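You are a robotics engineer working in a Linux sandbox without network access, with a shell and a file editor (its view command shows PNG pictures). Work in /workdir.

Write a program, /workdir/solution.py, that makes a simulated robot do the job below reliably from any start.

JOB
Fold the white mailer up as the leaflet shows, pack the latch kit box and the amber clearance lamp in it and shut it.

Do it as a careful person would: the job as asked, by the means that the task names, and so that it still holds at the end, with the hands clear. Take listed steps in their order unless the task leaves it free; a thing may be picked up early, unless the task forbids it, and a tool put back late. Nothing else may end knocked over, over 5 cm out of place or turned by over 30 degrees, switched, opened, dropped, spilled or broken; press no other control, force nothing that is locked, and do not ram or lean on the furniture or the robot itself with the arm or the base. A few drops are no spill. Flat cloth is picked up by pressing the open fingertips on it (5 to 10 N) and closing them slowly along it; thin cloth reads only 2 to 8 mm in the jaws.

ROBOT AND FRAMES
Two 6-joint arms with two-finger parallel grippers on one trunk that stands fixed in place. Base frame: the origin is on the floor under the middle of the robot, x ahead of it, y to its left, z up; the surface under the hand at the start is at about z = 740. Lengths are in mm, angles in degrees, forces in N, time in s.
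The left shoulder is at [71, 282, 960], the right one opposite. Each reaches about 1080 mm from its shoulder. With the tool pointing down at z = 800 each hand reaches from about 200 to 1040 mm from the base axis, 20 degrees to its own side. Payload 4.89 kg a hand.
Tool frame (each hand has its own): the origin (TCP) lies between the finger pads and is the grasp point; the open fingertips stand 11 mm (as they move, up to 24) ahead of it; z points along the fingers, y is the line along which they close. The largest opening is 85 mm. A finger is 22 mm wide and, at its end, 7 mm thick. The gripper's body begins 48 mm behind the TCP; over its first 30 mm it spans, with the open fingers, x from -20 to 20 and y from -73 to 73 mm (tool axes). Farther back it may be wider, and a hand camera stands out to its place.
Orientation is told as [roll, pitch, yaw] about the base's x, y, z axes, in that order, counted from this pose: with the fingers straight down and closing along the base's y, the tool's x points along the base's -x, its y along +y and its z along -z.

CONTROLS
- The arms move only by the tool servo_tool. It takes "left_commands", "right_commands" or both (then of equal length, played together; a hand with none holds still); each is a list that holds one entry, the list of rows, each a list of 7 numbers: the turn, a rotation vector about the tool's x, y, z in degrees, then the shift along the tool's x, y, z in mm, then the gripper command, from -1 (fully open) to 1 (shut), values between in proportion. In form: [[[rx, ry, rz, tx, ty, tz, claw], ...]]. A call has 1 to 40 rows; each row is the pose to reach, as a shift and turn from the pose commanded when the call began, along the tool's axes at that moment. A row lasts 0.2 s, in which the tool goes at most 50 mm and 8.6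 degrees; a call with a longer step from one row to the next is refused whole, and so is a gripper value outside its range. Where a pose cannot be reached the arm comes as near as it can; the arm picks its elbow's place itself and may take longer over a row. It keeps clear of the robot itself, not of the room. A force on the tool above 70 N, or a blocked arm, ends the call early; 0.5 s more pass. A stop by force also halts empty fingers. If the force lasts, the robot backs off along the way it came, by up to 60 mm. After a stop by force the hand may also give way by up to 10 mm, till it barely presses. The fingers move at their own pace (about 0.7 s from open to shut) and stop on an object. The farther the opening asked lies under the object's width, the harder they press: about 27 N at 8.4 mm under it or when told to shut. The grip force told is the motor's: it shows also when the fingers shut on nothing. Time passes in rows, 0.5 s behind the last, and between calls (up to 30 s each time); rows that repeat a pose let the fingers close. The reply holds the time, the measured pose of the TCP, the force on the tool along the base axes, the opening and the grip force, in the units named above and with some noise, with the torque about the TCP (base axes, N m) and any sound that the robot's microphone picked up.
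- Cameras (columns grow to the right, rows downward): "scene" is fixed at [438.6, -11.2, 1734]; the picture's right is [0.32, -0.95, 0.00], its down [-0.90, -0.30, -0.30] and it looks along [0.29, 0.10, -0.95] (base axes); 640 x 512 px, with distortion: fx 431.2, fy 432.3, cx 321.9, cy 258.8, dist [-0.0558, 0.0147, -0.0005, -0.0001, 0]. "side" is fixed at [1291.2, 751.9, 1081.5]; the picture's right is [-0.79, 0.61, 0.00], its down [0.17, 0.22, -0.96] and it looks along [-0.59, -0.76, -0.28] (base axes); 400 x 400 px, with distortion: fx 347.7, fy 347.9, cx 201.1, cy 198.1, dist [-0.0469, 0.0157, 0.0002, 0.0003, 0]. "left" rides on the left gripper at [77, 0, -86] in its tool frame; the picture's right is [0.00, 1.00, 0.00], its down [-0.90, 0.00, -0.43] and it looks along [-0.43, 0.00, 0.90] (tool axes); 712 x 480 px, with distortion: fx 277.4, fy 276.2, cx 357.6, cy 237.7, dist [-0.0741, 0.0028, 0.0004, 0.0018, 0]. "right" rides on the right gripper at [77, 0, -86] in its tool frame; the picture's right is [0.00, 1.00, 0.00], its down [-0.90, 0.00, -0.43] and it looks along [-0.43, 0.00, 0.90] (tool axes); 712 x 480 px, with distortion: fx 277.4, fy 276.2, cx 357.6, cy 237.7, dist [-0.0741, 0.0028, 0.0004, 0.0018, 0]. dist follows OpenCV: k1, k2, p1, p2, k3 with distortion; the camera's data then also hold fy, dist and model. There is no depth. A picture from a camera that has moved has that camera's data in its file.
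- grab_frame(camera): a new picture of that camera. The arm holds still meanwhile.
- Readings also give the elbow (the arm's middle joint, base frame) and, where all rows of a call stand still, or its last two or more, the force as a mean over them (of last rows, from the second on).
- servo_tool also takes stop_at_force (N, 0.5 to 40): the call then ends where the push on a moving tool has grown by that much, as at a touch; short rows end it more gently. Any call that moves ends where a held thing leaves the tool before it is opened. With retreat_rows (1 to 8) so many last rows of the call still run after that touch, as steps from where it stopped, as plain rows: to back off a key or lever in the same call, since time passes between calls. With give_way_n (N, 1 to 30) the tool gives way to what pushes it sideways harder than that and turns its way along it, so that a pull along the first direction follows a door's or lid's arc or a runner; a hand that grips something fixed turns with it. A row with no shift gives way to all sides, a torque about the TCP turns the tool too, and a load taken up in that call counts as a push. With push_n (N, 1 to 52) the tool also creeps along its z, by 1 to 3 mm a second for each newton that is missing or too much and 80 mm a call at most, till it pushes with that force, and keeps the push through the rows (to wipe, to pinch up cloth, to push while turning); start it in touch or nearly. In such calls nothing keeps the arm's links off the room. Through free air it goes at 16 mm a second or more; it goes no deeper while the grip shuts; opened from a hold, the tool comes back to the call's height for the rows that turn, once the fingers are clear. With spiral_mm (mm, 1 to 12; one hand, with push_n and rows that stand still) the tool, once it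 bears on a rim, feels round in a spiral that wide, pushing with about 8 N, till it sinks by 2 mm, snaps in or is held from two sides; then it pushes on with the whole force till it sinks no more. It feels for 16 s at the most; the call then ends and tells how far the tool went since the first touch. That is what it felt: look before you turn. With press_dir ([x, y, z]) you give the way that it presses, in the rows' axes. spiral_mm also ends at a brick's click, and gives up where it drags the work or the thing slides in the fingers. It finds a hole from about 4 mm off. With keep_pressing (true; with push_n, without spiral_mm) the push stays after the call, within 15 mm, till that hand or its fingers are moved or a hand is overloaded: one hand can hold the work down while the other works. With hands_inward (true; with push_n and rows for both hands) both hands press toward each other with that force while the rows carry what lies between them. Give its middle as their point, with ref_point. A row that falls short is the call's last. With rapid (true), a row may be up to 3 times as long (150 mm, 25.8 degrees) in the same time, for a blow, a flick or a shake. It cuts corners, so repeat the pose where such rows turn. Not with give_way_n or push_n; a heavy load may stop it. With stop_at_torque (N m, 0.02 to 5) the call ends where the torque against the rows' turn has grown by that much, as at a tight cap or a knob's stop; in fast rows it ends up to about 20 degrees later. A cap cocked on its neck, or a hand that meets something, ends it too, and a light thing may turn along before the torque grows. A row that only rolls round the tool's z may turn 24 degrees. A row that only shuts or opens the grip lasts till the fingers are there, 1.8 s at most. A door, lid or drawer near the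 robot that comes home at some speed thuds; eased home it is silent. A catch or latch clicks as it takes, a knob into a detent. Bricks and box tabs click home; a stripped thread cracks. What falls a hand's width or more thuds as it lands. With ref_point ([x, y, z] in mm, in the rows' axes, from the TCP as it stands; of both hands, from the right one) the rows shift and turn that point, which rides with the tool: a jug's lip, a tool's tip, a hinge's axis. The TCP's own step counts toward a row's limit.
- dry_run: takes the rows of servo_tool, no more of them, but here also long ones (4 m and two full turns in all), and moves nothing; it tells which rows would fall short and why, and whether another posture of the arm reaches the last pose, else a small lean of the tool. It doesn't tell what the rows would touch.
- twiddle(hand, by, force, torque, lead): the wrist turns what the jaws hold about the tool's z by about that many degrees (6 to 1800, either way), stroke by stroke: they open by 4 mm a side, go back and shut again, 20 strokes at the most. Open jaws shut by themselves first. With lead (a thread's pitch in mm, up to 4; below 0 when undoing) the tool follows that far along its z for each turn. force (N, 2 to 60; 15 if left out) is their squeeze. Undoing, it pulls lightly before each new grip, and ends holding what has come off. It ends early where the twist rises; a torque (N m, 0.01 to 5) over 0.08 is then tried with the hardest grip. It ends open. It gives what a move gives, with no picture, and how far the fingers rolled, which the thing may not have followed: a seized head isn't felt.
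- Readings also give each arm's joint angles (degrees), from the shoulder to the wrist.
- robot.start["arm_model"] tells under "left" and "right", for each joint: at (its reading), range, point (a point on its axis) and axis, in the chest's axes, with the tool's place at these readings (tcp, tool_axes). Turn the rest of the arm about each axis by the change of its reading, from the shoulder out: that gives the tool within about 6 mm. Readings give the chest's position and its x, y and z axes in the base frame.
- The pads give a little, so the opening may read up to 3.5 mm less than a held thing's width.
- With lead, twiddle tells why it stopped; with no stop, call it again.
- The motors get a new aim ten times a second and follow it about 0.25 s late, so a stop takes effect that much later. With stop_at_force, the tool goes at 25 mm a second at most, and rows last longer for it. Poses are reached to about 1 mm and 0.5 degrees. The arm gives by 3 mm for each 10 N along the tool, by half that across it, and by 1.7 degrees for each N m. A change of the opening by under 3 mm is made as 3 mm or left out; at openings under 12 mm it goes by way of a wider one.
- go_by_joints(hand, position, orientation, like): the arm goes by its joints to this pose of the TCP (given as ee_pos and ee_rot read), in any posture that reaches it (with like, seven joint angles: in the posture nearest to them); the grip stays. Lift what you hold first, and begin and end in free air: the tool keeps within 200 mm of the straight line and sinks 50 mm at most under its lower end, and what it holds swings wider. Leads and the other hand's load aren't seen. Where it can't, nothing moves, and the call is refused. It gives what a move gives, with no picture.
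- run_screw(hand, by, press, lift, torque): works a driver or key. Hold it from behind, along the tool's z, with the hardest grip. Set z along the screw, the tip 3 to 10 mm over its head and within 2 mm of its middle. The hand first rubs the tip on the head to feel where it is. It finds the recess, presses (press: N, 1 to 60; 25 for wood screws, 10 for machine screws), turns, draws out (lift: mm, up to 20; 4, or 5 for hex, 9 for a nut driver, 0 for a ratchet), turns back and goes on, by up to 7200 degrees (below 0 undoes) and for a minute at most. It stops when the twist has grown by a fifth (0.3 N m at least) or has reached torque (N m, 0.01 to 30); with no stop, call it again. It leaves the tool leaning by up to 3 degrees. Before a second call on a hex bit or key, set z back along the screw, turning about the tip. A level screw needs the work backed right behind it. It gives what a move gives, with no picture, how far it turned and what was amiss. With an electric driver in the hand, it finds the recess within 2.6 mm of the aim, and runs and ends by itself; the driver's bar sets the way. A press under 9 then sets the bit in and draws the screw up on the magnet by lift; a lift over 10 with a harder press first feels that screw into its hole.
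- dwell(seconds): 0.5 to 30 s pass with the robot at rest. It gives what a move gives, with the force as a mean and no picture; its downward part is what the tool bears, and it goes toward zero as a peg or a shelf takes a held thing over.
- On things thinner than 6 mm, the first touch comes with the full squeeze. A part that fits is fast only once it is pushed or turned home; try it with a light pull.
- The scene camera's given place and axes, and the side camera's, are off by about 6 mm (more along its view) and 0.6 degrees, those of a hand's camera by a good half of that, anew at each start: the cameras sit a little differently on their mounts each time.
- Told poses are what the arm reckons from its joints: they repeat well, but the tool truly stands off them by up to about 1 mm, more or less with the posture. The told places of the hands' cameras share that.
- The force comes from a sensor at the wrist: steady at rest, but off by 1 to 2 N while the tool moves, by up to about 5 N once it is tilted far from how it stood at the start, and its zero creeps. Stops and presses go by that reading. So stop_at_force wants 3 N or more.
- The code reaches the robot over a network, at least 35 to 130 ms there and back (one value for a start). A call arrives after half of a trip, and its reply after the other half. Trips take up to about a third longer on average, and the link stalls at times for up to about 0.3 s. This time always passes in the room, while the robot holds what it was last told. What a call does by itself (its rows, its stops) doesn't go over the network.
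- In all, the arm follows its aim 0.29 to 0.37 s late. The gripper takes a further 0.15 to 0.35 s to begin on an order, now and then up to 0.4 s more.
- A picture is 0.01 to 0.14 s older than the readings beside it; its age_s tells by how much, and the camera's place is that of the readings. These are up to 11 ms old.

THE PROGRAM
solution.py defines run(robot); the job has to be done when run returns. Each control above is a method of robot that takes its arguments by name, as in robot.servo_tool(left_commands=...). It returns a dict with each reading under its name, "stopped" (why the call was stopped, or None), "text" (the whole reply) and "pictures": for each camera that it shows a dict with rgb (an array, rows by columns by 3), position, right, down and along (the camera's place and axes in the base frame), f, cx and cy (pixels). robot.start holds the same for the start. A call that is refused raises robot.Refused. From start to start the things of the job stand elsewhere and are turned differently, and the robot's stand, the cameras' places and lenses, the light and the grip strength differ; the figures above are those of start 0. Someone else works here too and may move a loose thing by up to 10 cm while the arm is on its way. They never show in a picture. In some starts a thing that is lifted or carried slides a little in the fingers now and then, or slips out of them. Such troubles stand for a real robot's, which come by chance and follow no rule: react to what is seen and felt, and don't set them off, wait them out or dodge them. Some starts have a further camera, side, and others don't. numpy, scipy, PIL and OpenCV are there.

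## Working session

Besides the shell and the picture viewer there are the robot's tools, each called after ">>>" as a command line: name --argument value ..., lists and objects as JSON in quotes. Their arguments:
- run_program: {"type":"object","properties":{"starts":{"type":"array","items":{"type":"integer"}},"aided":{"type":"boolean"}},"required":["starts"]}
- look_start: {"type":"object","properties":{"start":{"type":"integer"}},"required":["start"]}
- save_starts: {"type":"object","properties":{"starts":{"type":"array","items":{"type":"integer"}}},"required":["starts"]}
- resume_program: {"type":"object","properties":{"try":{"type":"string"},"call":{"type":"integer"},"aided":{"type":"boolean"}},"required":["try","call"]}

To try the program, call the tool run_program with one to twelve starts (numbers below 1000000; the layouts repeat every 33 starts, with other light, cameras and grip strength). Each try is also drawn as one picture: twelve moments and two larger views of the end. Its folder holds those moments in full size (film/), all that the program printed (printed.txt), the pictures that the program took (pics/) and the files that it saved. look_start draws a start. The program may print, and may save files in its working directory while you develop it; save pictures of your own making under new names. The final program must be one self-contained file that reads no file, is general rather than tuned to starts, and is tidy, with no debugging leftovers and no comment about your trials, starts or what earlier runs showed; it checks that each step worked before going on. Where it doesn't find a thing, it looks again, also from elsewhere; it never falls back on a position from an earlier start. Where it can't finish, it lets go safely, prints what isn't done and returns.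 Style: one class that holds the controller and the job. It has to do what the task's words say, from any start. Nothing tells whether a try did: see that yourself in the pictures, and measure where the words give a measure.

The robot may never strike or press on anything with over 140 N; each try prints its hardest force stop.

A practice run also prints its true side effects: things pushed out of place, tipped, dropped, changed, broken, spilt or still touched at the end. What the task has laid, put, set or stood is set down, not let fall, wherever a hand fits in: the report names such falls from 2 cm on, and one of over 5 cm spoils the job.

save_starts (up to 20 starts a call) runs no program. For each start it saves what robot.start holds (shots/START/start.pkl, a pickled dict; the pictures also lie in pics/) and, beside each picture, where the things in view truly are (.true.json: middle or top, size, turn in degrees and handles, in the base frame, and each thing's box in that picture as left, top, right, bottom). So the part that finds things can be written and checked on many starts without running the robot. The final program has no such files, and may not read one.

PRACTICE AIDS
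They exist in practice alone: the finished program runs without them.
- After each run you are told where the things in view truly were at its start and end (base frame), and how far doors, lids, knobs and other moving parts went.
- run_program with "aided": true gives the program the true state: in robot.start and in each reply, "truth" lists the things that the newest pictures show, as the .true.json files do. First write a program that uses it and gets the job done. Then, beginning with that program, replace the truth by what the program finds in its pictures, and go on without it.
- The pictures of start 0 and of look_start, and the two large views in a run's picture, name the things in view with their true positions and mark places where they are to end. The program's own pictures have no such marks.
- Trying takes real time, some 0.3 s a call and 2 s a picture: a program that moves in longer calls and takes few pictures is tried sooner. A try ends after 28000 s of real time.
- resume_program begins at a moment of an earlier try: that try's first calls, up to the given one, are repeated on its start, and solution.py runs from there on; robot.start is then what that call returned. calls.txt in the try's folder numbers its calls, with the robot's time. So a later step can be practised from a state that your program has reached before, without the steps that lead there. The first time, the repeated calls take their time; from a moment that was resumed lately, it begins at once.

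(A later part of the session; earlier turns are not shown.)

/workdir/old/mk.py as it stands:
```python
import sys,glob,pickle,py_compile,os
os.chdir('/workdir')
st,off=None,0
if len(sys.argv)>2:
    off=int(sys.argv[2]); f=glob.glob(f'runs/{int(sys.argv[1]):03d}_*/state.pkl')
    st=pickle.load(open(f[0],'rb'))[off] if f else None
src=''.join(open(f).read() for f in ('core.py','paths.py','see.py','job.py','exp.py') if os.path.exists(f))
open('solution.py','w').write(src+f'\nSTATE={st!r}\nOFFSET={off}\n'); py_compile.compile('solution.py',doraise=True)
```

```bash
cd /workdir; sed -n 900,1100p main.py; cat mk.py; ls
```

```text
        self.set_down(thing, place + (tip[2] - 25) * Z, 22)
        self.shift(side, 90 * Z)

    def is_packed(self, thing):
        """Looks into the mailer: the thing must lie on the floor, clear of where the wings and the flap go."""
        side = THINGS[thing]['side']
        self.move(side, (vec(THINGS[thing]['slot'], -22, 170), aim(Z, -Y), 85), hold=2)
        seen = self.spot(self.look(HAND[side]), thing, 0 * X, 100, 1., 2 * HALF_CARD)
        self._seen(thing, seen)
        self.withdraw(side)
        return bool(seen) and abs(seen[0][0]) < 50 and seen[0][1] > -3

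    def pack(self, thing):
        side, slot, gate = (THINGS[thing][key] for key in ('side', 'slot', 'gate'))
        self.release()
        self._now('pack', '')
        seen = self.find(thing)
        self.work(side, (vec(260, -20, 140),))
        while not self.pick(thing, seen):
            self.lay_down(thing, vec(*THINGS[thing]['aside'], 0))
            seen = vec(*THINGS[thing]['aside'], 0), self.pose(side)[1][:, 0] * (1, 1, 0)
        x, y, z = self.pose(side)[0]
        self.move(side, (vec(side * max(side * x, side * gate[0]), y, z),), (vec(*gate, z), PACKING),
                  (vec(*gate, 90),), (vec(slot, -15, 90),), step=25, hold=2)
        view = self.locate()[side > 0]
        tip = self.pose(side)[0]
        held = self.spot(view, thing, tip, 70, 1., tip[2] - 7)
        self._seen(thing, held)
        if not held:
            raise RuntimeError(f'the {thing} has shifted in the fingers')
        place = vec(slot, 3.5 - held[0][1] + tip[1], 7 + 2 * HALF_CARD)
        self.move(side, (place + vec(0, -2, 72),))
        self.feel_to(side, place + 20 * Z, 5)
        self.set_down(thing, place, 7)
        self.move(side, (place + vec(0, -4, 30),), (vec(slot, -20, 100),))
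        if thing == KIT:
            self.move(side, (vec(22, -5, 80), PACKING, 0), (vec(22, 7, 30),))
            self.feel_to(side, vec(22, 7, 10))
            self.move(side, (vec(-8, 7, 10),), (vec(0, 7, 10),), step=8)
            self.move(side, (vec(0, -20, 110),))
        return self.is_packed(thing)

    # ---------------------------------------------------------------- shutting

    @staticmethod
    def wing_pose(angle):
        point = vec(82, 57.5, 114) + 44 * (cos(angle) * X - sin(angle) * Y)
        axes = rot(X, np.interp(angle, (30, 150), (0, 24))) @ aim(lean(20), -Y)
        return against(point, sin(angle) * X + cos(angle) * Y, axes)

    def fold_wing(self, side):
        self.hold(-side, 'ridge')
        self._now('wing', 'lr'[side > 0] + 'wing')
        path = [self.wing_pose(angle) for angle in span(-15, 163, 10)]
        tip, axes = path[0]
        self.work(side, (vec(200, tip[1] + 10, 120), axes), (tip + 10 * Y,))
        self.overbend(side, path, 10)
        self.withdraw(side)
        return self.check(f'{HAND[side]} wing', 95, 87, 105)

    @staticmethod
    def flap_crease(lid):
        """The middle of the tuck flap's crease, with the lid turned forward from upright by `lid`."""
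        return hinged(vec(0, 54, 64.4), Y, 90 + lid, 104.5)[0]

    def fold_flap(self):
        """A push would only tip the lid, so the left hand pinches the tuck flap and twists it about its crease."""
        self.hold(1, 'ridge')
        self._now('flap', 'flap lid')
        path = []
        for angle in span(0, 88, 8):
            lid = self.folds['lid'] - angle / 8
            out = hinged(0, Y, 90 + lid + angle, 1.)[0]
            path.append((self.flap_crease(lid) + 35 * X + 26 * out, aim(out, X)))
        tip, axes = path[0]
        self.work(-1, (vec(170, -20, 255), axes), (tip + 60 * Z, axes, 44))
        self.feel_to(-1, tip * (-1, 1, 1), 6)
        self.grip(-1, 0)
        self._log('pinched')
        self.overbend(-1, path, 5)
        self.grip(-1, 30)
        tip, axes = path[-5]
        self.withdraw(-1, (tip - 50 * axes[:, 2],), (vec(170, -30, 220),))
        return self.check('tuck flap', 50, 30, 70)

    def tuck_pose(self, lid, flap, radius, gap=None):
        """One fingertip on the tuck flap and, unless an opening is given, the other on the lid."""
        point, normal = hinged(self.flap_crease(lid), Y, 90 + lid + flap, radius)
        _, front, height = point + normal * HALF_CARD
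        gap = gap or 54 - ((height - 64.4) * sin(lid) - HALF_CARD) / cos(lid) - front
        return vec(15, front + gap / 2, height), aim(Z, X), gap

    def shut(self):
        """The fingers straddle the flap's crease: one bends the flap in past the front wall, the other lowers the lid."""
        self.release()
        self.hold(1, 'ridge')
        self._now('shut', 'flap lid')
        tip, axes, gap = self.tuck_pose(-8, 35, 44, 70)
        self.work(-1, (vec(150, -20, 250), axes), (tip + 40 * Z, axes, gap))
        self.work(-1, *[self.tuck_pose(-8, flap, 40, 70) for flap in span(35, 112, 10)], hold=2)
        self._log('down', 1)
        path = [self.tuck_pose(lid, 112, np.interp(lid, (45, 70), (36, 26))) for lid in span(-6, 70, 4)]
        (_, y, _), axes, gap = path[-1]
        self.work(-1, *path, (vec(15, y, 70),), (vec(15, y, 67),), hold=2)
        self._log('in', 1)
        y += gap / 2 - 48
        self.work(-1, (vec(15, y + 3, 67), axes, 84), hold=3)
        self.work(-1, (vec(15, y, 62),), step=2, hold=2)
        self._log('low', 1)
        self.work(-1, (vec(15, y, 90),), (vec(18, -38, 90), axes, 0), hold=2)
        self.work(-1, (vec(18, -38, 68),), step=4)
        self.press(-1, 15)
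        self._log('pressed', 1)
        self.withdraw(-1, (vec(18, -38, 110),))
        self.release()
        self.folds['tuck flap'] = 89
        return self.check('lid', 91, 85, 92)

    # ---------------------------------------------------------------- the job

    def plan(self):
        """The steps in the leaflet's order; each tells whether it worked."""
        steps = [('choose a place', self.choose_place), ('lay the lamp aside', self.clear_lamp),
                 ('lay the blank ready', self.slide), ('check the cameras', self.calibrate),
                 ('raise the back wall', self.raise_back_wall), ('bend the front wall', self.break_front_wall),
                 ('raise the front wall', self.raise_front_wall)]
        steps += [(f'fold the {HAND[side]} {END[end]} ear', self.fold_ear, side, end)
                  for side in (1, -1) for end in (1, -1)]
        steps += [(f'square the {END[end]} wall', self.square_wall, end) for end in END]
        for side, hand in HAND.items():
            steps += [(f'bend the {hand} wall', self.break_side, side), (f'lock the {hand} wall', self.roll_side, side)]
        steps += [(f'pack the {thing}', self.pack, thing) for thing in THINGS]
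        steps += [(f'fold the {HAND[side]} wing', self.fold_wing, side) for side in (1, -1)]
        return steps + [('fold the tuck flap', self.fold_flap), ('shut the lid', self.shut)]

    def attempt(self, step, *arguments):
        try:
            return step(*arguments)
        except (RuntimeError, self.robot.Refused) as trouble:
            print('Trouble:', trouble)
            self._trouble()
        try:
            self.recover()
        except (RuntimeError, self.robot.Refused) as trouble:
            print('Trouble while backing off:', trouble)
        return False

    def run(self):
        steps = self.plan()
        for number, (what, *step) in enumerate(steps):
            self._step(what)
            if not any(self.attempt(*step) for _ in range(3)):
                print('Not done:', ', '.join(what for what, *_ in steps[number:]))
                break
        else:
            print('The mailer is folded, packed and shut.')
        self.attempt(self.release)
        self.attempt(self.stand_clear)


def run(robot):
    MailerJob(robot).run()
"""mk.py [run[/start] step-prefix] [to=step-prefix] [look] [tries=N] | final"""
import sys,glob,pickle,py_compile,os,re
os.chdir('/workdir')
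src=open('main.py').read()
if 'final' in sys.argv:
    src=''.join(l for l in src.splitlines(True) if not l.lstrip().startswith('self._'))
    assert 'self._' not in src
else:
    ns={}; exec(src,ns)
    class R: start=pickle.load(open('shots/0/start.pkl','rb'))
    names=[s[0] for s in ns['MailerJob'](R).plan()]
    full=lambda p:[n for n in names if n.startswith(p)][0]
    a=[x for x in sys.argv[1:] if '=' not in x and x not in('look','lenient','-v')]; kw=dict(x.split('=') for x in sys.argv[1:] if '=' in x)
    st,off,first=None,0,None
    if a:
        d=glob.glob(f'runs/{int(a[0]):03d}_*')[0]; S=pickle.load(open(d+'/state.pkl','rb'))
        first=full(a[1]); off,_,st=S[first] if first in S else S['END']
        print('resume',d[5:],off,first)
    src+=open('dev.py').read()+f'\nSTATE={st!r}\nOFFSET={off}\nFIRST={first!r}\nLAST={full(kw["to"]) if "to" in kw else None!r}\nLOOK={"look" in sys.argv}\nLENIENT={"lenient" in sys.argv}\nVERBOSE={"-v" in sys.argv}\nTRIES={kw.get("tries",9)}\n'
open('solution.py','w').write(src); py_compile.compile('solution.py',doraise=True)
__pycache__
base.py
box.txt
dev.py
edge.pkl
edge.py
fake.py
geo.py
goals.pkl
kin.py
leaf.pkl
leaf.py
lib.py
main.py
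mk.py
mk.sh
model.py
mont.py
old
pics
prof.py
resid.py
runs
scan2.py
scans.py
shots
show.py
solution.py
start0
sweep.py
t1.py
t2.py
v
zoom.py
```

```bash
cd /workdir; cat dev.py; tail -12 solution.py
```

```text
import pickle, time, traceback
np.set_printoptions(precision=1, suppress=True, linewidth=200)
SHORT = lambda n: ''.join(w[0] for w in n.split()[:-1]).upper() + n.split()[-1]


class Dev(MailerJob):
    def __init__(self, robot):
        super().__init__(robot)
        self.states, self.T, self.log, self.npic = {}, {}, [], [0]
        if STATE: self.__dict__.update(pickle.loads(STATE))

    def plan(self):
        steps = super().plan(); names = [s[0] for s in steps]
        a = names.index(FIRST) if FIRST else 0
        return steps[a:names.index(LAST) + 1 if LAST else None]

    def run(self):
        super().run()
        pickle.dump(self.log, open('log.pkl', 'wb'))

    def attempt(self, step, *a):
        if step.__name__ in ('release', 'stand_clear') and LAST: self._step('END'); return True
        self.tries = getattr(self, 'tries', 0) + 1
        if self.tries > TRIES: return False
        ok = super().attempt(step, *a)
        if not ok: print('  FAILED', step.__name__, a)
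        return ok

    def _step(self, what):
        self.tries = 0
        n = self.robot._n - 1 + OFFSET
        keep = ('origin', 'yaw', 'wanted', 'sent', 'gap', 'folds', 'mounts', 'holding', 'carrying', 'goal', 'locked', 'calibrated', 'placed')
        self.states[what] = self.states[n] = n, what, pickle.dumps({k: self.__dict__[k] for k in keep if k in self.__dict__})
        pickle.dump(self.states, open('state.pkl', 'wb')); pickle.dump(self.log, open('log.pkl', 'wb'))
        print(f'== {what} #{n} t={self.last.get("clock", 0):.0f}')

    def look(self, camera):
        grab = self.robot.grab_frame
        r = grab(camera=camera)
        self.T.update({t['name'].replace('white mailer ', '').replace('lid wing', 'wing'): t for t in r.get('truth', [])})
        class R: grab_frame = staticmethod(lambda camera: r)
        robot, self.robot = self.robot, R
        try: view = super().look(camera)
        finally: self.robot = robot
        view['index'] = self.npic[0]; self.npic[0] += 1
        return view

    def true_frame(self):
        T = self.T
        A, B = ([(0, 0)], [T['white mailer']['centre'][:2]]) if 'white mailer' in T else ([], [])
        flat = lambda n: n in T and abs(T[n]['now']) < 2
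        piv = {'front wall': (0, -53.9), 'back wall': (0, 53.9), 'left outer wall': (-93.4, 0), 'right outer wall': (93.4, 0)}
        for sd, k in (('left', -1), ('right', 1)):
            if flat(sd + ' outer wall'): piv[sd + ' wall top'] = (k * 156.3, 0); piv[sd + ' inner wall'] = (k * 163.2, 0)
            if flat('front wall'): piv[sd + ' front ear'] = (k * 89.8, -86.2)
            if flat('back wall'):
                piv[sd + ' back ear'] = (k * 89.8, 86.3); piv['lid'] = (0, 116.9)
        for n, p in piv.items():
            if n in T: A.append(p); B.append(T[n]['pivot'][:2])
        if len(A) < 2: return None
        A, B = np.array(A) @ [1, 1j], np.array(B) @ [1, 1j]
        r = np.sum((B - B.mean()) * np.conj(A - A.mean())); r /= abs(r); c = B.mean() - r * A.mean()
        return vec(c.real, c.imag, np.degrees(np.angle(r)))

    def fit(self, views, *a, **k):
        entry = dict(kind='fit', total=self.npic, views=[(v['index'], v['camera']) for v in views], origin=self.origin.copy(), yaw=self.yaw, folds=dict(self.folds),
                     mounts={c: m.copy() for c, m in self.mounts.items()}, a=a, k=k, truth=self.true_frame(), angles={n: t['now'] for n, t in self.T.items() if 'now' in t})
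        self.log.append(entry)
        return super().fit(views, *a, **k)

    def _fitted(self, folds, hits, misses, doubt, total):
        t = self.true_frame()
        err = '' if t is None else f'ERR {(self.origin - vec(*t[:2], 0))[:2] @ self.axes[:2, :2]} {(self.yaw - t[2] + 180) % 360 - 180:.1f}'
        if t is not None and not VERBOSE and np.linalg.norm(self.origin[:2] - t[:2]) < 1.5 and np.abs(total[:3]).max() < 2 and misses < 0.1 * hits: return
        print(f'   fit {self.origin[:2]} {self.yaw:.1f} moved {total[:3]} n {hits}/{misses} sd {doubt.max():.2f}', err)
        if np.abs(total[-18:]).max() > 0.1: print('   mounts', *[np.round(m, 2).tolist() for m in self.mounts.values()], self.origin[2])

    def locate(self, *a, **k):
        self.T = {}
        return super().locate(*a, **k)

    def survey(self):
        self.T = {}
        return super().survey()

    def check(self, name, expected, *a, **k):
        ok = super().check(name, expected, *a, **k)
        if not ok and LENIENT:
            print('   CHECK WOULD FAIL', name); self.folds[name] = self.T.get(name, {}).get('now', expected); return True
        return ok

    def _scanned(self, name, angles, scores, lead):
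        self.log.append(dict(kind='scan', name=name, scores=scores))
        print(f'   scan {name}: {angles[scores.argmax()]:.1f} lead {lead:.0f} true', self.T.get(name, {}).get('now'), self.angles())

    def angles(self):
        return ' '.join(f"{SHORT(n)}={t['now']:.0f}/{self.folds.get(n, 0):.0f}" for n, t in sorted(self.T.items()) if 'now' in t and (abs(t['now'] - self.folds.get(n, 0)) > 2.5))

    def _log(self, tag, look=0):
        extra = ''
        if look and LOOK:
            self.T = {}
            for cam in ('scene', 'side', 'left', 'right'):
                try: self.look(cam)
                except self.robot.Refused: pass
            extra = self.angles()
        print('  ', tag, *[f"{HAND[s][0]} {self.pose(s, True)[0]} F{self.force(s)} g{self.opening(s):.1f}" for s in HAND if np.linalg.norm(self.pose(s)[0] - mirror(s, READY[0])[0]) > 20], extra)

    def _note(self, *a):
        if not VERBOSE and a[0] in ('search', 'blob'): return
        print('  ', *[round(float(x), 1) if isinstance(x, (float, np.floating)) else x for x in a])

    def _seen(self, thing, seen):
        t = self.T.get(thing)
        print('   seen', thing, seen and (seen[0][:2], round(np.degrees(np.arctan2(seen[1][1], seen[1][0])) % 180, 1)),
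              'true', t and (self.local(vec(*t['centre'])), round((t['yaw'] - self.yaw) % 180, 1), t.get('tilt')))

    def _reply(self):
        stop = self.last['stopped']
        if stop and 'as was asked' not in stop: print('   !!', stop)
        for l in self.last['text'].split('\n'):
            if 'heard' in l or 'reach' in l: print('   **', l)

    def _trouble(self):
        print('   at', ' < '.join(f'{f.name}:{f.lineno}' for f in traceback.extract_tb(__import__('sys').exc_info()[2])[::-1]))
        self._log('trouble', 1)

    def _now(self, *a, **k): pass


def run(robot):
    global CAMS
    CAMS = list(robot.start['pictures']) if not OFFSET else ['side']
    Dev(robot).run()
    global CAMS
    CAMS = list(robot.start['pictures']) if not OFFSET else ['side']
    Dev(robot).run()

STATE=None
OFFSET=0
FIRST=None
LAST=None
LOOK=False
LENIENT=False
VERBOSE=False
TRIES=3
```

>>> run_program --starts '[2,6]' --aided true

```text
start 2: the program ran to its end; ended at 872 s after 465 calls; force stops 0; side effects: ml box is still touched; ml box right side is still touched; picture: runs/043_start2/film.png
truly, at the start (base frame, mm): white mailer middle [745.0, 240.0, 741.0], turned -131.0 degrees; latch kit box middle [983.0, 348.0, 749.0], turned -110.0 degrees; white mailer inside top [748.0, 237.0, 743.0], turned -131.0 degrees; amber clearance lamp middle [561.0, -103.0, 749.0], turned -145.0 degrees; brown bullet plug middle [656.0, -301.0, 746.0], turned 45.0 degrees; white mailer right inner wall middle [618.0, 93.0, 741.0], turned to 0.0 degrees (shut 90.0, open 0.0); brown bullet plug middle [634.0, -324.0, 746.0], turned 45.0 degrees; white mailer right front ear middle [607.0, 209.0, 741.0], turned to -0.0 degrees (shut 90.0, open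 0.0); green bullet plug middle [617.0, -340.0, 746.0], turned 45.0 degrees; white mailer front wall middle [681.0, 296.0, 741.0], turned to 0.0 degrees (shut 90.0, open 0.0); white mailer right wall top middle [640.0, 119.0, 741.0], turned to 0.0 degrees (shut 90.0, open 0.0); green bullet plug middle [595.0, -363.0, 746.0], turned 45.0 degrees; white mailer right back ear middle [734.0, 99.0, 741.0], turned to 0.0 degrees (shut 90.0, open 0.0); white mailer right outer wall middle [663.0, 146.0, 741.0], turned to -0.0 degrees (shut 90.0, open 0.0); white mailer left front ear middle [756.0, 381.0, 741.0], turned to -0.0 degrees (shut 90.0, open 0.0); white mailer right lid wing middle [804.0, 49.0, 741.0], turned to 0.0 degrees (shut 90.0, open 0.0)
truly, at the end (base frame, mm): white mailer middle [638.0, 19.0, 741.0], turned -105.0 degrees; latch kit box middle [983.0, 348.0, 749.0], turned -110.0 degrees; white mailer inside top [642.0, 18.0, 743.0], turned -105.0 degrees; amber clearance lamp middle [390.0, -89.0, 749.0], turned -134.0 degrees; white mailer right front ear middle [585.0, -62.0, 772.0], turned to 84.0 degrees (shut 90.0, open 0.0); white mailer right outer wall middle [606.0, -101.0, 741.0], turned to -0.0 degrees (shut 90.0, open 0.0); white mailer right back ear middle [644.0, -77.0, 772.0], turned to 86.8 degrees (shut 90.0, open 0.0); white mailer right wall top middle [596.0, -135.0, 742.0], turned to 0.7 degrees (shut 90.0, open 0.0); white mailer front wall middle [586.0, 34.0, 773.0], turned to 90.2 degrees (shut 90.0, open 0.0); white mailer right inner wall middle [587.0, -168.0, 742.0], turned to -0.0 degrees (shut 90.0, open 0.0); white mailer back wall middle [691.0, 5.0, 773.0], turned to 88.8 degrees (shut 90.0, open 0.0); white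 mailer right lid wing middle [671.0, -99.0, 857.0], turned to 0.8 degrees (shut 90.0, open 0.0); white mailer left inner wall middle [683.0, 184.0, 777.0], turned to 71.0 degrees (shut 90.0, open 0.0); white mailer lid middle [699.0, 3.0, 856.0], turned to -7.0 degrees (shut 90.0, open 0.0); white mailer left lid wing middle [726.0, 104.0, 857.0], turned to 0.9 degrees (shut 90.0, open 0.0); white mailer left front ear middle [634.0, 118.0, 772.0], turned to 79.9 degrees (shut 90.0, open 0.0)
truly, parts that move: white mailer right inner wall turns from 90 (shut) to 0 (open) degrees: 0 at the start, 0 to 0 on the way, -0 at the end; white mailer right front ear turns from 90 (shut) to 0 (open) degrees: -0 at the start, -43.3 to 144 on the way, 84 at the end; white mailer front wall turns from 90 (shut) to 0 (open) degrees: 0 at the start, 0 to 152.4 on the way, 90.2 at the end; white mailer right wall top turns from 90 (shut) to 0 (open) degrees: 0 at the start, -0.1 to 1 on the way, 0.7 at the end; white mailer right back ear turns from 90 (shut) to 0 (open) degrees: 0 at the start, -45.4 to 147.2 on the way, 86.8 at the end; white mailer right outer wall turns from 90 (shut) to 0 (open) degrees: -0 at the start, -0 to 2.6 on the way, -0 at the end; white mailer left front ear turns from 90 (shut) to 0 (open) degrees: -0 at the start, -43.3 to 146.5 on the way, 79.9 at the end; white mailer right lid wing turns from 90 (shut) to 0 (open) degrees: 0 at the start, 0 to 1.5 on the way, 0.8 at the end
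.2 r [ 86.7 -18.6   0.1] F[-0.2 -0.1 21.1] g73.7 
   home l [-86.3 -19.9  54.3] F[-1.3  1.8  5.3] g0.0 r [ 86.8 -18.6  -0.1] F[ 0.1  0.1 20.9] g73.7 
   down l [-82.3 -20.   26.2] F[-0.8 -0.2 -0.2] g26.7 r [ 86.8 -18.6  -0.1] F[ 0.3 -0.1 21.4] g73.7 
   shut l [-89.6 -20.3  31.5] F[-2.2 -1.8 -0.3] g2.9 r [ 86.8 -18.5  -0.1] F[ 0.3 -0.  21.1] g73.7 
   home l [-86.3 -17.8  53. ] F[-2.9  4.7 12.1] g0.0 r [ 86.8 -18.6  -0.3] F[-0.1  0.4 20.7] g73.7 
   down l [-82.2 -20.9  24.9] F[-0.5 -0.4  0. ] g27.3 r [ 86.8 -18.5  -0.3] F[ 0.5  0.  21. ] g73.7 
   shut l [-89.9 -20.7  30.9] F[ 0.2 -1.8 -0.5] g3.2 r [ 86.8 -18.5  -0.3] F[ 0.1 -0.2 20.7] g73.7 
   home l [-86.  -18.6  53.6] F[-2.8  4.5 11.3] g0.0 r [ 86.8 -18.5  -0.5] F[ 0.1  0.2 20.1] g73.7 
   scan left outer wall: 0.0 lead -47 true None LFear=80/89 LIwall=69/87
   scan left outer wall: 0.0 lead -99 true None LFear=80/89 LIwall=69/87
  FAILED roll_side (-1,)
   outer l [-98.3 -19.9  55.8] F[-3.2  0.   0.1] g0.0 r [ 87.2 -18.4  -0.8] F[-0.  -0.3 19.9] g73.9 
   top l [-78.  -19.3  69. ] F[-0.9 -0.   0. ] g0.0 r [ 87.3 -18.5  -0.9] F[-0.1 -0.1 19.9] g73.9 
   open l [-77.5 -20.1  71.5] F[-0.5 -0.4 -0.3] g62.3 r [ 87.2 -18.4  -0.9] F[ 0.1 -0.4 19.7] g73.9 
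   down l [-82.6 -19.7  26.3] F[-0.6 -0.5 -0.2] g26.7 r [ 87.2 -18.4  -0.9] F[ 0.1 -0.1 19.8] g73.9 
   shut l [-89.7 -19.6  32.2] F[ 0.3 -1.9 -1. ] g3.2 r [ 87.1 -18.5  -0.9] F[ 0.  -0.4 20.1] g73.9 
   home l [-86.5 -19.2  53.9] F[-1.2  1.6  5.2] g0.0 r [ 87.2 -18.4  -1.1] F[-0.6 -0.1 19.2] g73.9 
   down l [-82.5 -19.8  26.4] F[-0.9 -0.1  0. ] g26.7 r [ 87.2 -18.4  -1.2] F[-0.3 -0.3 19.4] g73.9 
   shut l [-89.5 -20.2  32. ] F[-0.7  0.1 -0.7] g3.2 r [ 87.1 -18.5  -1.2] F[-0.5 -0.5 19.3] g73.9 
   home l [-86.  -19.4  53.8] F[-0.9  1.9  5.4] g0.0 r [ 87.  -18.5  -1.3] F[-0.4 -0.  18.6] g73.9 
   down l [-82.4 -20.1  25.9] F[-0.7 -0.2 -0.3] g27.3 r [ 87.  -18.5  -1.4] F[-0.3 -0.3 18.9] g73.9 
   shut l [-89.8 -20.6  31.1] F[-1.4  0.8 -0.6] g2.9 r [ 87.  -18.5  -1.4] F[ 0.2 -0.3 19.1] g73.9 
   home l [-86.6 -17.7  52.8] F[-2.1  3.3 10.6] g0.0 r [ 87.1 -18.6  -1.6] F[-0.3 -0.1 18.2] g73.9 
   scan left outer wall: 0.0 lead -48 true None LFear=80/89 LIwall=71/87
   scan left outer wall: 0.0 lead -105 true None LFear=80/89 LIwall=71/87
  FAILED roll_side (-1,)
Not done: lock the left wall, bend the right wall, lock the right wall, pack the latch kit box, pack the amber clearance lamp, fold the right wing, fold the left wing, fold the tuck flap, shut the lid

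start 6: the program ran to its end; ended at 938 s after 545 calls; force stops 0; side effects: none; picture: runs/043_start6/film.png
truly, at the start (base frame, mm): white mailer middle [778.0, 186.0, 741.0], turned -161.0 degrees; latch kit box middle [1086.0, 353.0, 749.0], turned -144.0 degrees; white mailer inside top [780.0, 182.0, 743.0], turned -161.0 degrees; amber clearance lamp middle [609.0, -19.0, 749.0], turned -142.0 degrees; white mailer right front ear middle [643.0, 229.0, 741.0], turned to -0.0 degrees (shut 90.0, open 0.0); white mailer front wall middle [751.0, 267.0, 741.0], turned to 0.0 degrees (shut 90.0, open 0.0); white mailer right lid wing middle [734.0, -9.0, 741.0], turned to 0.0 degrees (shut 90.0, open 0.0); white mailer right inner wall middle [595.0, 123.0, 741.0], turned to 0.0 degrees (shut 90.0, open 0.0); white mailer right back ear middle [698.0, 70.0, 741.0], turned to 0.0 degrees (shut 90.0, open 0.0); white mailer left front ear middle [859.0, 303.0, 741.0], turned to -0.0 degrees (shut 90.0, open 0.0); white mailer right outer wall middle [660.0, 145.0, 741.0], turned to -0.0 degrees (shut 90.0, open 0.0); white mailer right wall top middle [627.0, 134.0, 741.0], turned to 0.0 degrees (shut 90.0, open 0.0); brown bullet plug middle [727.0, -301.0, 746.0], turned 45.0 degrees; white mailer lid middle [833.0, 26.0, 741.0], turned to -0.0 degrees (shut 90.0, open 0.0); brown bullet plug middle [704.0, -324.0, 746.0], turned 45.0 degrees; white mailer left outer wall middle [897.0, 227.0, 741.0], turned to -0.0 degrees (shut 90.0, open 0.0)
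truly, at the end (base frame, mm): white mailer middle [668.0, 5.0, 741.0], turned -107.0 degrees; latch kit box middle [683.0, 44.0, 752.0], turned 164.0 degrees; white mailer inside top [672.0, 4.0, 743.0], turned -107.0 degrees; amber clearance lamp middle [666.0, -19.0, 752.0], turned 163.0 degrees; green bullet plug middle [665.0, -363.0, 746.0], turned 45.0 degrees; green bullet plug middle [688.0, -340.0, 746.0], turned 45.0 degrees; brown bullet plug middle [704.0, -324.0, 746.0], turned 45.0 degrees; brown bullet plug middle [727.0, -301.0, 746.0], turned 45.0 degrees; white mailer right wall top middle [642.0, -82.0, 804.0], turned to 92.7 degrees (shut 90.0, open 0.0)
truly, parts that move: white mailer right front ear turns from 90 (shut) to 0 (open) degrees: -0 at the start, -35.5 to 145.5 on the way, 89.5 at the end; white mailer front wall turns from 90 (shut) to 0 (open) degrees: 0 at the start, 0 to 150.5 on the way, 89.3 at the end; white mailer right lid wing turns from 90 (shut) to 0 (open) degrees: 0 at the start, -0.2 to 157.8 on the way, 93.1 at the end; white mailer right inner wall turns from 90 (shut) to 0 (open) degrees: 0 at the start, -0.1 to 110.1 on the way, 86.7 at the end; white mailer right back ear turns from 90 (shut) to 0 (open) degrees: 0 at the start, -56.9 to 147.1 on the way, 89.5 at the end; white mailer left front ear turns from 90 (shut) to 0 (open) degrees: -0 at the start, -35.5 to 146.3 on the way, 89.5 at the end; white mailer right outer wall turns from 90 (shut) to 0 (open) degrees: -0 at the start, -0.3 to 90.4 on the way, 89.6 at the end; white mailer right wall top turns from 90 (shut) to 0 (open) degrees: 0 at the start, 0 to 98.3 on the way, 92.7 at the end
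. ]), np.float64(89.7), 0)
   down l [-18.3   2.4  10.1] F[1.1 0.9 1.1] g48.1 
   seen latch kit box (array([-42.5,   4.5]), np.float64(90.0)) true (array([-42.7,   3.7,  12. ]), np.float64(90.7), 0)
== pack the amber clearance lamp #422 t=722
   seen amber clearance lamp (array([ 182.1, -216. ]), np.float64(146.3)) true (array([ 181.9, -215.8,    9. ]), np.float64(146.7), 0)
   grip r [ 181.9 -216.2    7.2] F[-0.2  0.4  1.6] g36.0 
   seen amber clearance lamp (array([ 23.7, -16.8]), np.float64(90.0)) true (array([ 23.6, -15.8,  92. ]), np.float64(89.5), 0)
   down r [23.2  4.4 10.3] F[-1.   0.5  0.4] g36.0 
   seen amber clearance lamp (array([23. ,  4.5]), np.float64(90.0)) true (array([23. ,  4.8, 12. ]), np.float64(89.5), 0)
== fold the right wing #444 t=751
   held l [-97.  -13.   62.4] F[-0.8 -2.3 21.4] g51.6 
   over l [-97.9 -13.4  61.8] F[-1.7 -2.9 20.5] g51.9 r [ 44.   32.  113.8] F[ 0.1 -0.7  0.2] g0.0 
   fit [667.2   3.4] -107.7 moved [ 1.5 -2.3 -2. ] n 402/10 sd 0.22 ERR [-0.1 -0.2] 0.1
   scan right wing: 92.5 lead 22 true 93.2 
== fold the left wing #468 t=788
   !! stopped in row 3 (left hand): the held thing left the tool; the commanded pose is now the measured one
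   held r [ 96.3 -13.4  62.7] F[ 1.7 -2.4 24.1] g51.6 
   over l [-43.9  32.9 114.3] F[-0.1 -1.2  0.2] g0.0 r [ 96.4 -13.7  62.4] F[ 2.  -3.3 22.7] g51.6 
   scan left wing: 92.5 lead 6 true 94.6 
== fold the tuck flap #494 t=834
   pinched l [-34.7  70.1 193.3] F[-1.3  0.6  0.6] g2.9 r [ 97.3 -14.4  62. ] F[ 2.5 -2.  21.9] g51.6 
   over l [-34.7  60.9 174.5] F[ 1.6 -2.2  3.5] g2.9 r [ 97.2 -14.1  61.6] F[ 2.  -1.2 22. ] g51.6 
   scan tuck flap: 50.0 lead 7 true 48.9 
== shut the lid #505 t=865
   !! stopped in row 3 (right hand): the held thing left the tool; the commanded pose is now the measured one
   held r [ 96.2 -13.4  62.6] F[ 2.2 -1.8 23.8] g52.5 
   down l [-15.   63.7 162.8] F[0.3 0.3 5.5] g70.5 r [ 96.4 -13.3  62.3] F[ 2.2 -1.  23.6] g52.5 
   in l [-15.7  -3.9  72.5] F[-0.7  4.9  9.1] g80.3 r [ 96.7 -13.3  62. ] F[ 2.1 -0.8 22.4] g52.5 
   low l [-15.7 -15.4  65.6] F[-0.6  2.7  5.6] g85.5 r [ 96.7 -13.2  62. ] F[ 2.3 -0.9 22.3] g52.5 
   pressed l [-17.9 -38.   61.1] F[-1.7 -1.4 14.1] g0.0 r [ 96.8 -13.3  61.8] F[ 2.4 -0.3 21.4] g52.5 
   !! stopped in row 3 (right hand): the held thing left the tool; the commanded pose is now the measured one
   scan lid: 92.0 lead 53 true None 
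The mailer is folded, packed and shut.
  FAILED release ()
  FAILED stand_clear ()
```

```bash
cd /workdir; cat runs/043_start2/printed.txt | cut -c1-220
```

```text
== choose a place #0 t=0
   fit [747.7 240.9] -131.1 moved [ 0.9 -2.4  0.9] n 381/0 sd 0.23 ERR [-2.7  1.4] 0.0
   goal (array([630.,  20., 740.]), -105.0) [0. 0. 0. 0. 0. 0. 0. 0.]
== lay the lamp aside #2 t=3
   seen amber clearance lamp (array([372.6,  29. ]), np.float64(166.0)) true (array([370.1,  27.3,   9. ]), np.float64(167.1), 0)
   seen amber clearance lamp (array([358.9,  -2.2]), np.float64(166.8)) true (array([363.8,  -3.5,   9. ]), np.float64(166.1), 0)
   seen amber clearance lamp (array([365.9,   0.1]), np.float64(166.0)) true (array([363.8,  -3.5,   9. ]), np.float64(166.1), 0)
   grip l [  15.  -381.3  259.8] F[-0.  -0.4  0.1] g0.0 r [366.4   0.    6.4] F[-1.1 -0.1 -1. ] g36.0 
   down l [  15.1 -381.5  260. ] F[-0.1 -0.1  0.3] g0.0 r [485.7 -52.6   6. ] F[-1.1  0.   0.5] g36.0 
== lay the blank ready #25 t=26
   fit [747.6 240.9] -131.1 moved [-0.7 -2.4  0. ] n 381/0 sd 0.23 ERR [-2.7  1.3] 0.1
   drag [243.8  56.5   0. ] 26.1
   pressed l [-116.3  -17.5    3.8] F[ 0.9 -1.2 10.2] g0.0 r [117.7  96.6   4.6] F[ 0.  -0.4  8.6] g0.0 
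   dragged l [173.7 -11.4   3.8] F[-4.7 -1.3  9.7] g0.0 r [321.4 203.6   2.8] F[-4.2 -2.3  5.3] g0.0 
   fit [645.7  77.2] -115.8 moved [ 1.7 -0.1  0.3] n 382/0 sd 0.26 
   drag [58.4 10.7 -0. ] 10.8
   pressed l [-122.3   -4.     4.1] F[-0.1 -1.1  9. ] g0.0 r [123.5  83.    4.4] F[ 0.1 -0.6  8.1] g0.0 
   dragged l [-56.3 -17.7   4.1] F[-4.9  0.2  8.4] g0.0 r [165.4 118.3   4.4] F[-2.8 -2.9  8.7] g0.0 
   fit [631.3  23.9] -105.5 moved [-0.1 -1.8  1.3] n 381/0 sd 0.27 ERR [-1.4  2.1] -0.3
   drag [ 4.1 -0.2 -0. ] 0.5
== check the cameras #66 t=99
   fit [631.3  23.8] -105.5 moved [1.2 2.  0. ] n 380/0 sd 0.27 ERR [-1.4  2.1] -0.3
== raise the back wall #77 t=114
   held r [40.9 87.3  8.7] F[ 1.  -5.3 23. ] g0.0 
   edge -3.4 -0.1
   edge l [ -35.8 -120.     0.4] F[-3.1 -8.2 -0.3] g0.0 r [41.1 88.7  8.6] F[ 1.5 -0.8 22. ] g0.0 
   arc l [-35.6 -40.8 143.2] F[-3.3 -4.6  4.5] g0.0 r [41.1 89.8  9. ] F[ 0.6  2.9 21.6] g0.0 
   scan back wall: 20.0 lead 228 true 19.6 
   over l [  0.2 -44.9   6.9] F[-2.5 -1.7 22.6] g0.0 r [49.6 14.6 31.4] F[ 2.3 11.4 24.6] g0.0 
   scan back wall: 90.0 lead 218 true 89.5 
== bend the front wall #131 t=224
   held l [-45.  -15.7  10.2] F[-2.8 -9.3 32.4] g0.0 
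   edge -4.5 0.0
   edge l [-45.5 -13.   10.4] F[-1.8  0.3 29.1] g0.0 r [ -23.  -119.2    0.3] F[  2.1 -12.   -0.9] g0.0 
   arc l [-45.6 -12.6  10.4] F[-1.4  1.6 28.9] g0.0 r [-23.3 -87.5  54.2] F[-0.3 -7.6  4.5] g0.0 
   fit [634.4  21.9] -105.0 moved [-0.6  4.   0.6] n 432/3 sd 0.27 ERR [-0.1  0.5] -0.1
   scan front wall: 27.5 lead 255 true 27.1 
== raise the front wall #169 t=285
   held l [-186.     1.6    6.7] F[ 1.  -3.  26.2] g67.9 
   over l [-185.5    2.     6.9] F[ 0.3 -0.8 24.5] g67.9 r [-50.5 -12.5  31.5] F[ 4.5 -5.5 25. ] g0.0 
   fit [636.7  21.9] -104.2 moved [0.1 3.1 0.7] n 539/0 sd 0.21 ERR [0.3 0.2] -0.1
   scan front wall: 87.5 lead 179 true None 
== fold the right back ear #193 t=337
   over l [-185.6    1.1    6.8] F[ 0.5 -1.7 25.5] g67.9 r [62.7 28.6 25.9] F[-2.3  0.1 -0.6] g0.0 
   scan right back ear: 85.0 lead 22 true 87.3 Lwing=0/3
== fold the right front ear #201 t=361
   over l [-185.6    1.     6.8] F[ 0.3 -1.8 25.7] g67.9 r [ 65.  -23.7  25.1] F[-0.9  1.3  0. ] g0.0 
   scan right front ear: 82.5 lead 10 true 84.6 Lwing=0/-4 Rwing=1/-4
== fold the left back ear #209 t=384
   !! stopped in row 3 (left hand): the held thing left the tool; the commanded pose is now the measured one
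   held r [ 89.1 -18.3   2.1] F[ 1.9 -3.8 26.1] g72.8 
   over l [-61.3  27.1  27.1] F[-2.5 -0.8  0.4] g0.0 r [ 89.2 -18.3   2.1] F[ 1.7 -3.6 26.3] g72.8 
   scan left back ear: 85.0 lead 12 true None RFear=85/82
== fold the left front ear #234 t=431
   over l [-64.7 -24.   25.5] F[-1.9  0.9 -0.2] g0.0 r [ 89.4 -18.3   2. ] F[ 1.5 -3.2 25.5] g72.8 
   scan left front ear: 82.5 lead 7 true 87.0 RFear=84/82
== square the front wall #242 t=454
   scan front wall: 90.0 lead 67 true 90.3 LFear=87/83 RFear=84/81
== square the back wall #247 t=463
   scan back wall: 90.0 lead 173 true 90.1 LFear=87/82
== bend the left wall #252 t=475
   edge -1.6 0.2
   edge l [-229.7   -0.7    0.2] F[-9.4  0.7 -0.6] g0.0 r [ 89.1 -18.4   1.9] F[ 0.9 -1.1 25.5] g72.8 
   arc l [-202.    -0.3   52.6] F[-5.3 -0.9  4. ] g0.0 r [ 89.2 -18.3   1.9] F[ 1.2 -0.6 25.1] g72.8 
   scan left inner wall: 17.5 lead 33 true 17.6 LFear=87/82
== lock the left wall #270 t=500
   outer l [-98.4 -19.4  55.9] F[-3.  -0.1  0.2] g0.0 r [ 92.  -18.5   1.3] F[ 7.4 -1.1 26.3] g73.1 
   top l [-78.4 -19.5  68.3] F[-0.6 -0.2 -0.2] g0.0 r [ 91.9 -18.5   1.3] F[ 7.5 -1.4 25.8] g73.1 
   open l [-77.2 -19.6  70.9] F[-0.3 -0.2 -0.2] g62.9 r [ 91.9 -18.4   1.3] F[ 7.3 -1.  26. ] g73.1 
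   down l [-82.9 -19.9  25.8] F[-0.3  0.1  0.1] g26.7 r [ 91.7 -18.4   1.3] F[ 7.1 -0.8 25.9] g73.1 
   shut l [-88.2 -19.8  30.9] F[ 5.9  1.  -0.5] g3.2 r [ 89.5 -18.4   0.6] F[ 1.7 -0.8 22.6] g73.7 
   home l [-86.5 -16.8  59.8] F[-1.4  4.9 20.9] g0.0 r [ 89.5 -18.4   0.6] F[ 0.9  0.  22. ] g73.7 
   down l [-83.2 -19.8  25.3] F[-0.6 -0.1 -0.1] g27.3 r [ 89.4 -18.4   0.5] F[ 1.3 -0.5 22.5] g73.7 
   shut l [-88.4 -20.   30.9] F[ 4.1 -0.5 -0.4] g3.2 r [ 89.4 -18.3   0.5] F[ 0.8 -0.5 22.7] g73.7 
   home l [-86.6 -16.9  60.3] F[-0.2  2.1 21.1] g0.0 r [ 89.4 -18.4   0.5] F[ 0.7  0.3 21.9] g73.7 
   down l [-82.6 -20.1  26.1] F[-0.7 -0.2 -0.4] g27.3 r [ 89.3 -18.4   0.4] F[ 0.8 -0.5 22.3] g73.7 
   shut l [-88.9 -20.   30.5] F[ 3.1  0.4 -0.6] g3.2 r [ 89.2 -18.3   0.4] F[ 0.3 -0.5 21.9] g73.7 
   home l [-86.5 -17.8  60.1] F[-0.4  2.1 21.5] g0.0 r [ 89.2 -18.3   0.4] F[-0.1  0.2 21.6] g73.7 
   fit [638.9  18.7] -105.4 moved [ 2.7  1.2 -0.7] n 414/0 sd 0.43 ERR [0.6 0.6] -0.2
   scan left outer wall: 0.0 lead -52 true None LIwall=64/87
   scan left outer wall: 0.0 lead -111 true None LIwall=64/87
  FAILED roll_side (-1,)
   outer l [-98.7 -19.3  55.9] F[-3.   0.4  0.3] g0.0 r [ 87.1 -18.3   0.1] F[ 0.2 -0.3 21.3] g73.7 
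   top l [-78.2 -19.8  68. ] F[-0.8 -0.4 -0.2] g0.0 r [ 87.1 -18.3   0.1] F[ 0.5 -0.2 21. ] g73.7 
   open l [-76.8 -20.3  70.4] F[-0.6 -0.1 -0.2] g62.9 r [ 87.1 -18.3   0.1] F[ 0.4 -0.3 21.5] g73.7 
   down l [-82.7 -20.   25.5] F[-0.3 -0.3  0. ] g26.7 r [ 86.8 -18.6  -0. ] F[ 0.5  0.2 21.5] g73.7 
   shut l [-89.7 -20.1  31.6] F[ 0.1 -0.3 -1.7] g3.2 r [ 86.7 -18.6   0.1] F[-0.2 -0.1 21.1] g73.7 
   home l [-86.3 -19.9  54.3] F[-1.3  1.8  5.3] g0.0 r [ 86.8 -18.6  -0.1] F[ 0.1  0.1 20.9] g73.7 
   down l [-82.3 -20.   26.2] F[-0.8 -0.2 -0.2] g26.7 r [ 86.8 -18.6  -0.1] F[ 0.3 -0.1 21.4] g73.7 
   shut l [-89.6 -20.3  31.5] F[-2.2 -1.8 -0.3] g2.9 r [ 86.8 -18.5  -0.1] F[ 0.3 -0.  21.1] g73.7 
   home l [-86.3 -17.8  53. ] F[-2.9  4.7 12.1] g0.0 r [ 86.8 -18.6  -0.3] F[-0.1  0.4 20.7] g73.7 
   down l [-82.2 -20.9  24.9] F[-0.5 -0.4  0. ] g27.3 r [ 86.8 -18.5  -0.3] F[ 0.5  0.  21. ] g73.7 
   shut l [-89.9 -20.7  30.9] F[ 0.2 -1.8 -0.5] g3.2 r [ 86.8 -18.5  -0.3] F[ 0.1 -0.2 20.7] g73.7 
   home l [-86.  -18.6  53.6] F[-2.8  4.5 11.3] g0.0 r [ 86.8 -18.5  -0.5] F[ 0.1  0.2 20.1] g73.7 
   scan left outer wall: 0.0 lead -47 true None LFear=80/89 LIwall=69/87
   scan left outer wall: 0.0 lead -99 true None LFear=80/89 LIwall=69/87
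  FAILED roll_side (-1,)
   outer l [-98.3 -19.9  55.8] F[-3.2  0.   0.1] g0.0 r [ 87.2 -18.4  -0.8] F[-0.  -0.3 19.9] g73.9 
   top l [-78.  -19.3  69. ] F[-0.9 -0.   0. ] g0.0 r [ 87.3 -18.5  -0.9] F[-0.1 -0.1 19.9] g73.9 
   open l [-77.5 -20.1  71.5] F[-0.5 -0.4 -0.3] g62.3 r [ 87.2 -18.4  -0.9] F[ 0.1 -0.4 19.7] g73.9 
   down l [-82.6 -19.7  26.3] F[-0.6 -0.5 -0.2] g26.7 r [ 87.2 -18.4  -0.9] F[ 0.1 -0.1 19.8] g73.9 
   shut l [-89.7 -19.6  32.2] F[ 0.3 -1.9 -1. ] g3.2 r [ 87.1 -18.5  -0.9] F[ 0.  -0.4 20.1] g73.9 
   home l [-86.5 -19.2  53.9] F[-1.2  1.6  5.2] g0.0 r [ 87.2 -18.4  -1.1] F[-0.6 -0.1 19.2] g73.9 
   down l [-82.5 -19.8  26.4] F[-0.9 -0.1  0. ] g26.7 r [ 87.2 -18.4  -1.2] F[-0.3 -0.3 19.4] g73.9 
   shut l [-89.5 -20.2  32. ] F[-0.7  0.1 -0.7] g3.2 r [ 87.1 -18.5  -1.2] F[-0.5 -0.5 19.3] g73.9 
   home l [-86.  -19.4  53.8] F[-0.9  1.9  5.4] g0.0 r [ 87.  -18.5  -1.3] F[-0.4 -0.  18.6] g73.9 
   down l [-82.4 -20.1  25.9] F[-0.7 -0.2 -0.3] g27.3 r [ 87.  -18.5  -1.4] F[-0.3 -0.3 18.9] g73.9 
   shut l [-89.8 -20.6  31.1] F[-1.4  0.8 -0.6] g2.9 r [ 87.  -18.5  -1.4] F[ 0.2 -0.3 19.1] g73.9 
   home l [-86.6 -17.7  52.8] F[-2.1  3.3 10.6] g0.0 r [ 87.1 -18.6  -1.6] F[-0.3 -0.1 18.2] g73.9 
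   scan left outer wall: 0.0 lead -48 true None LFear=80/89 LIwall=71/87
   scan left outer wall: 0.0 lead -105 true None LFear=80/89 LIwall=71/87
  FAILED roll_side (-1,)
Not done: lock the left wall, bend the right wall, lock the right wall, pack the latch kit box, pack the amber clearance lamp, fold the right wing, fold the left wing, fold the tuck flap, shut the lid
```

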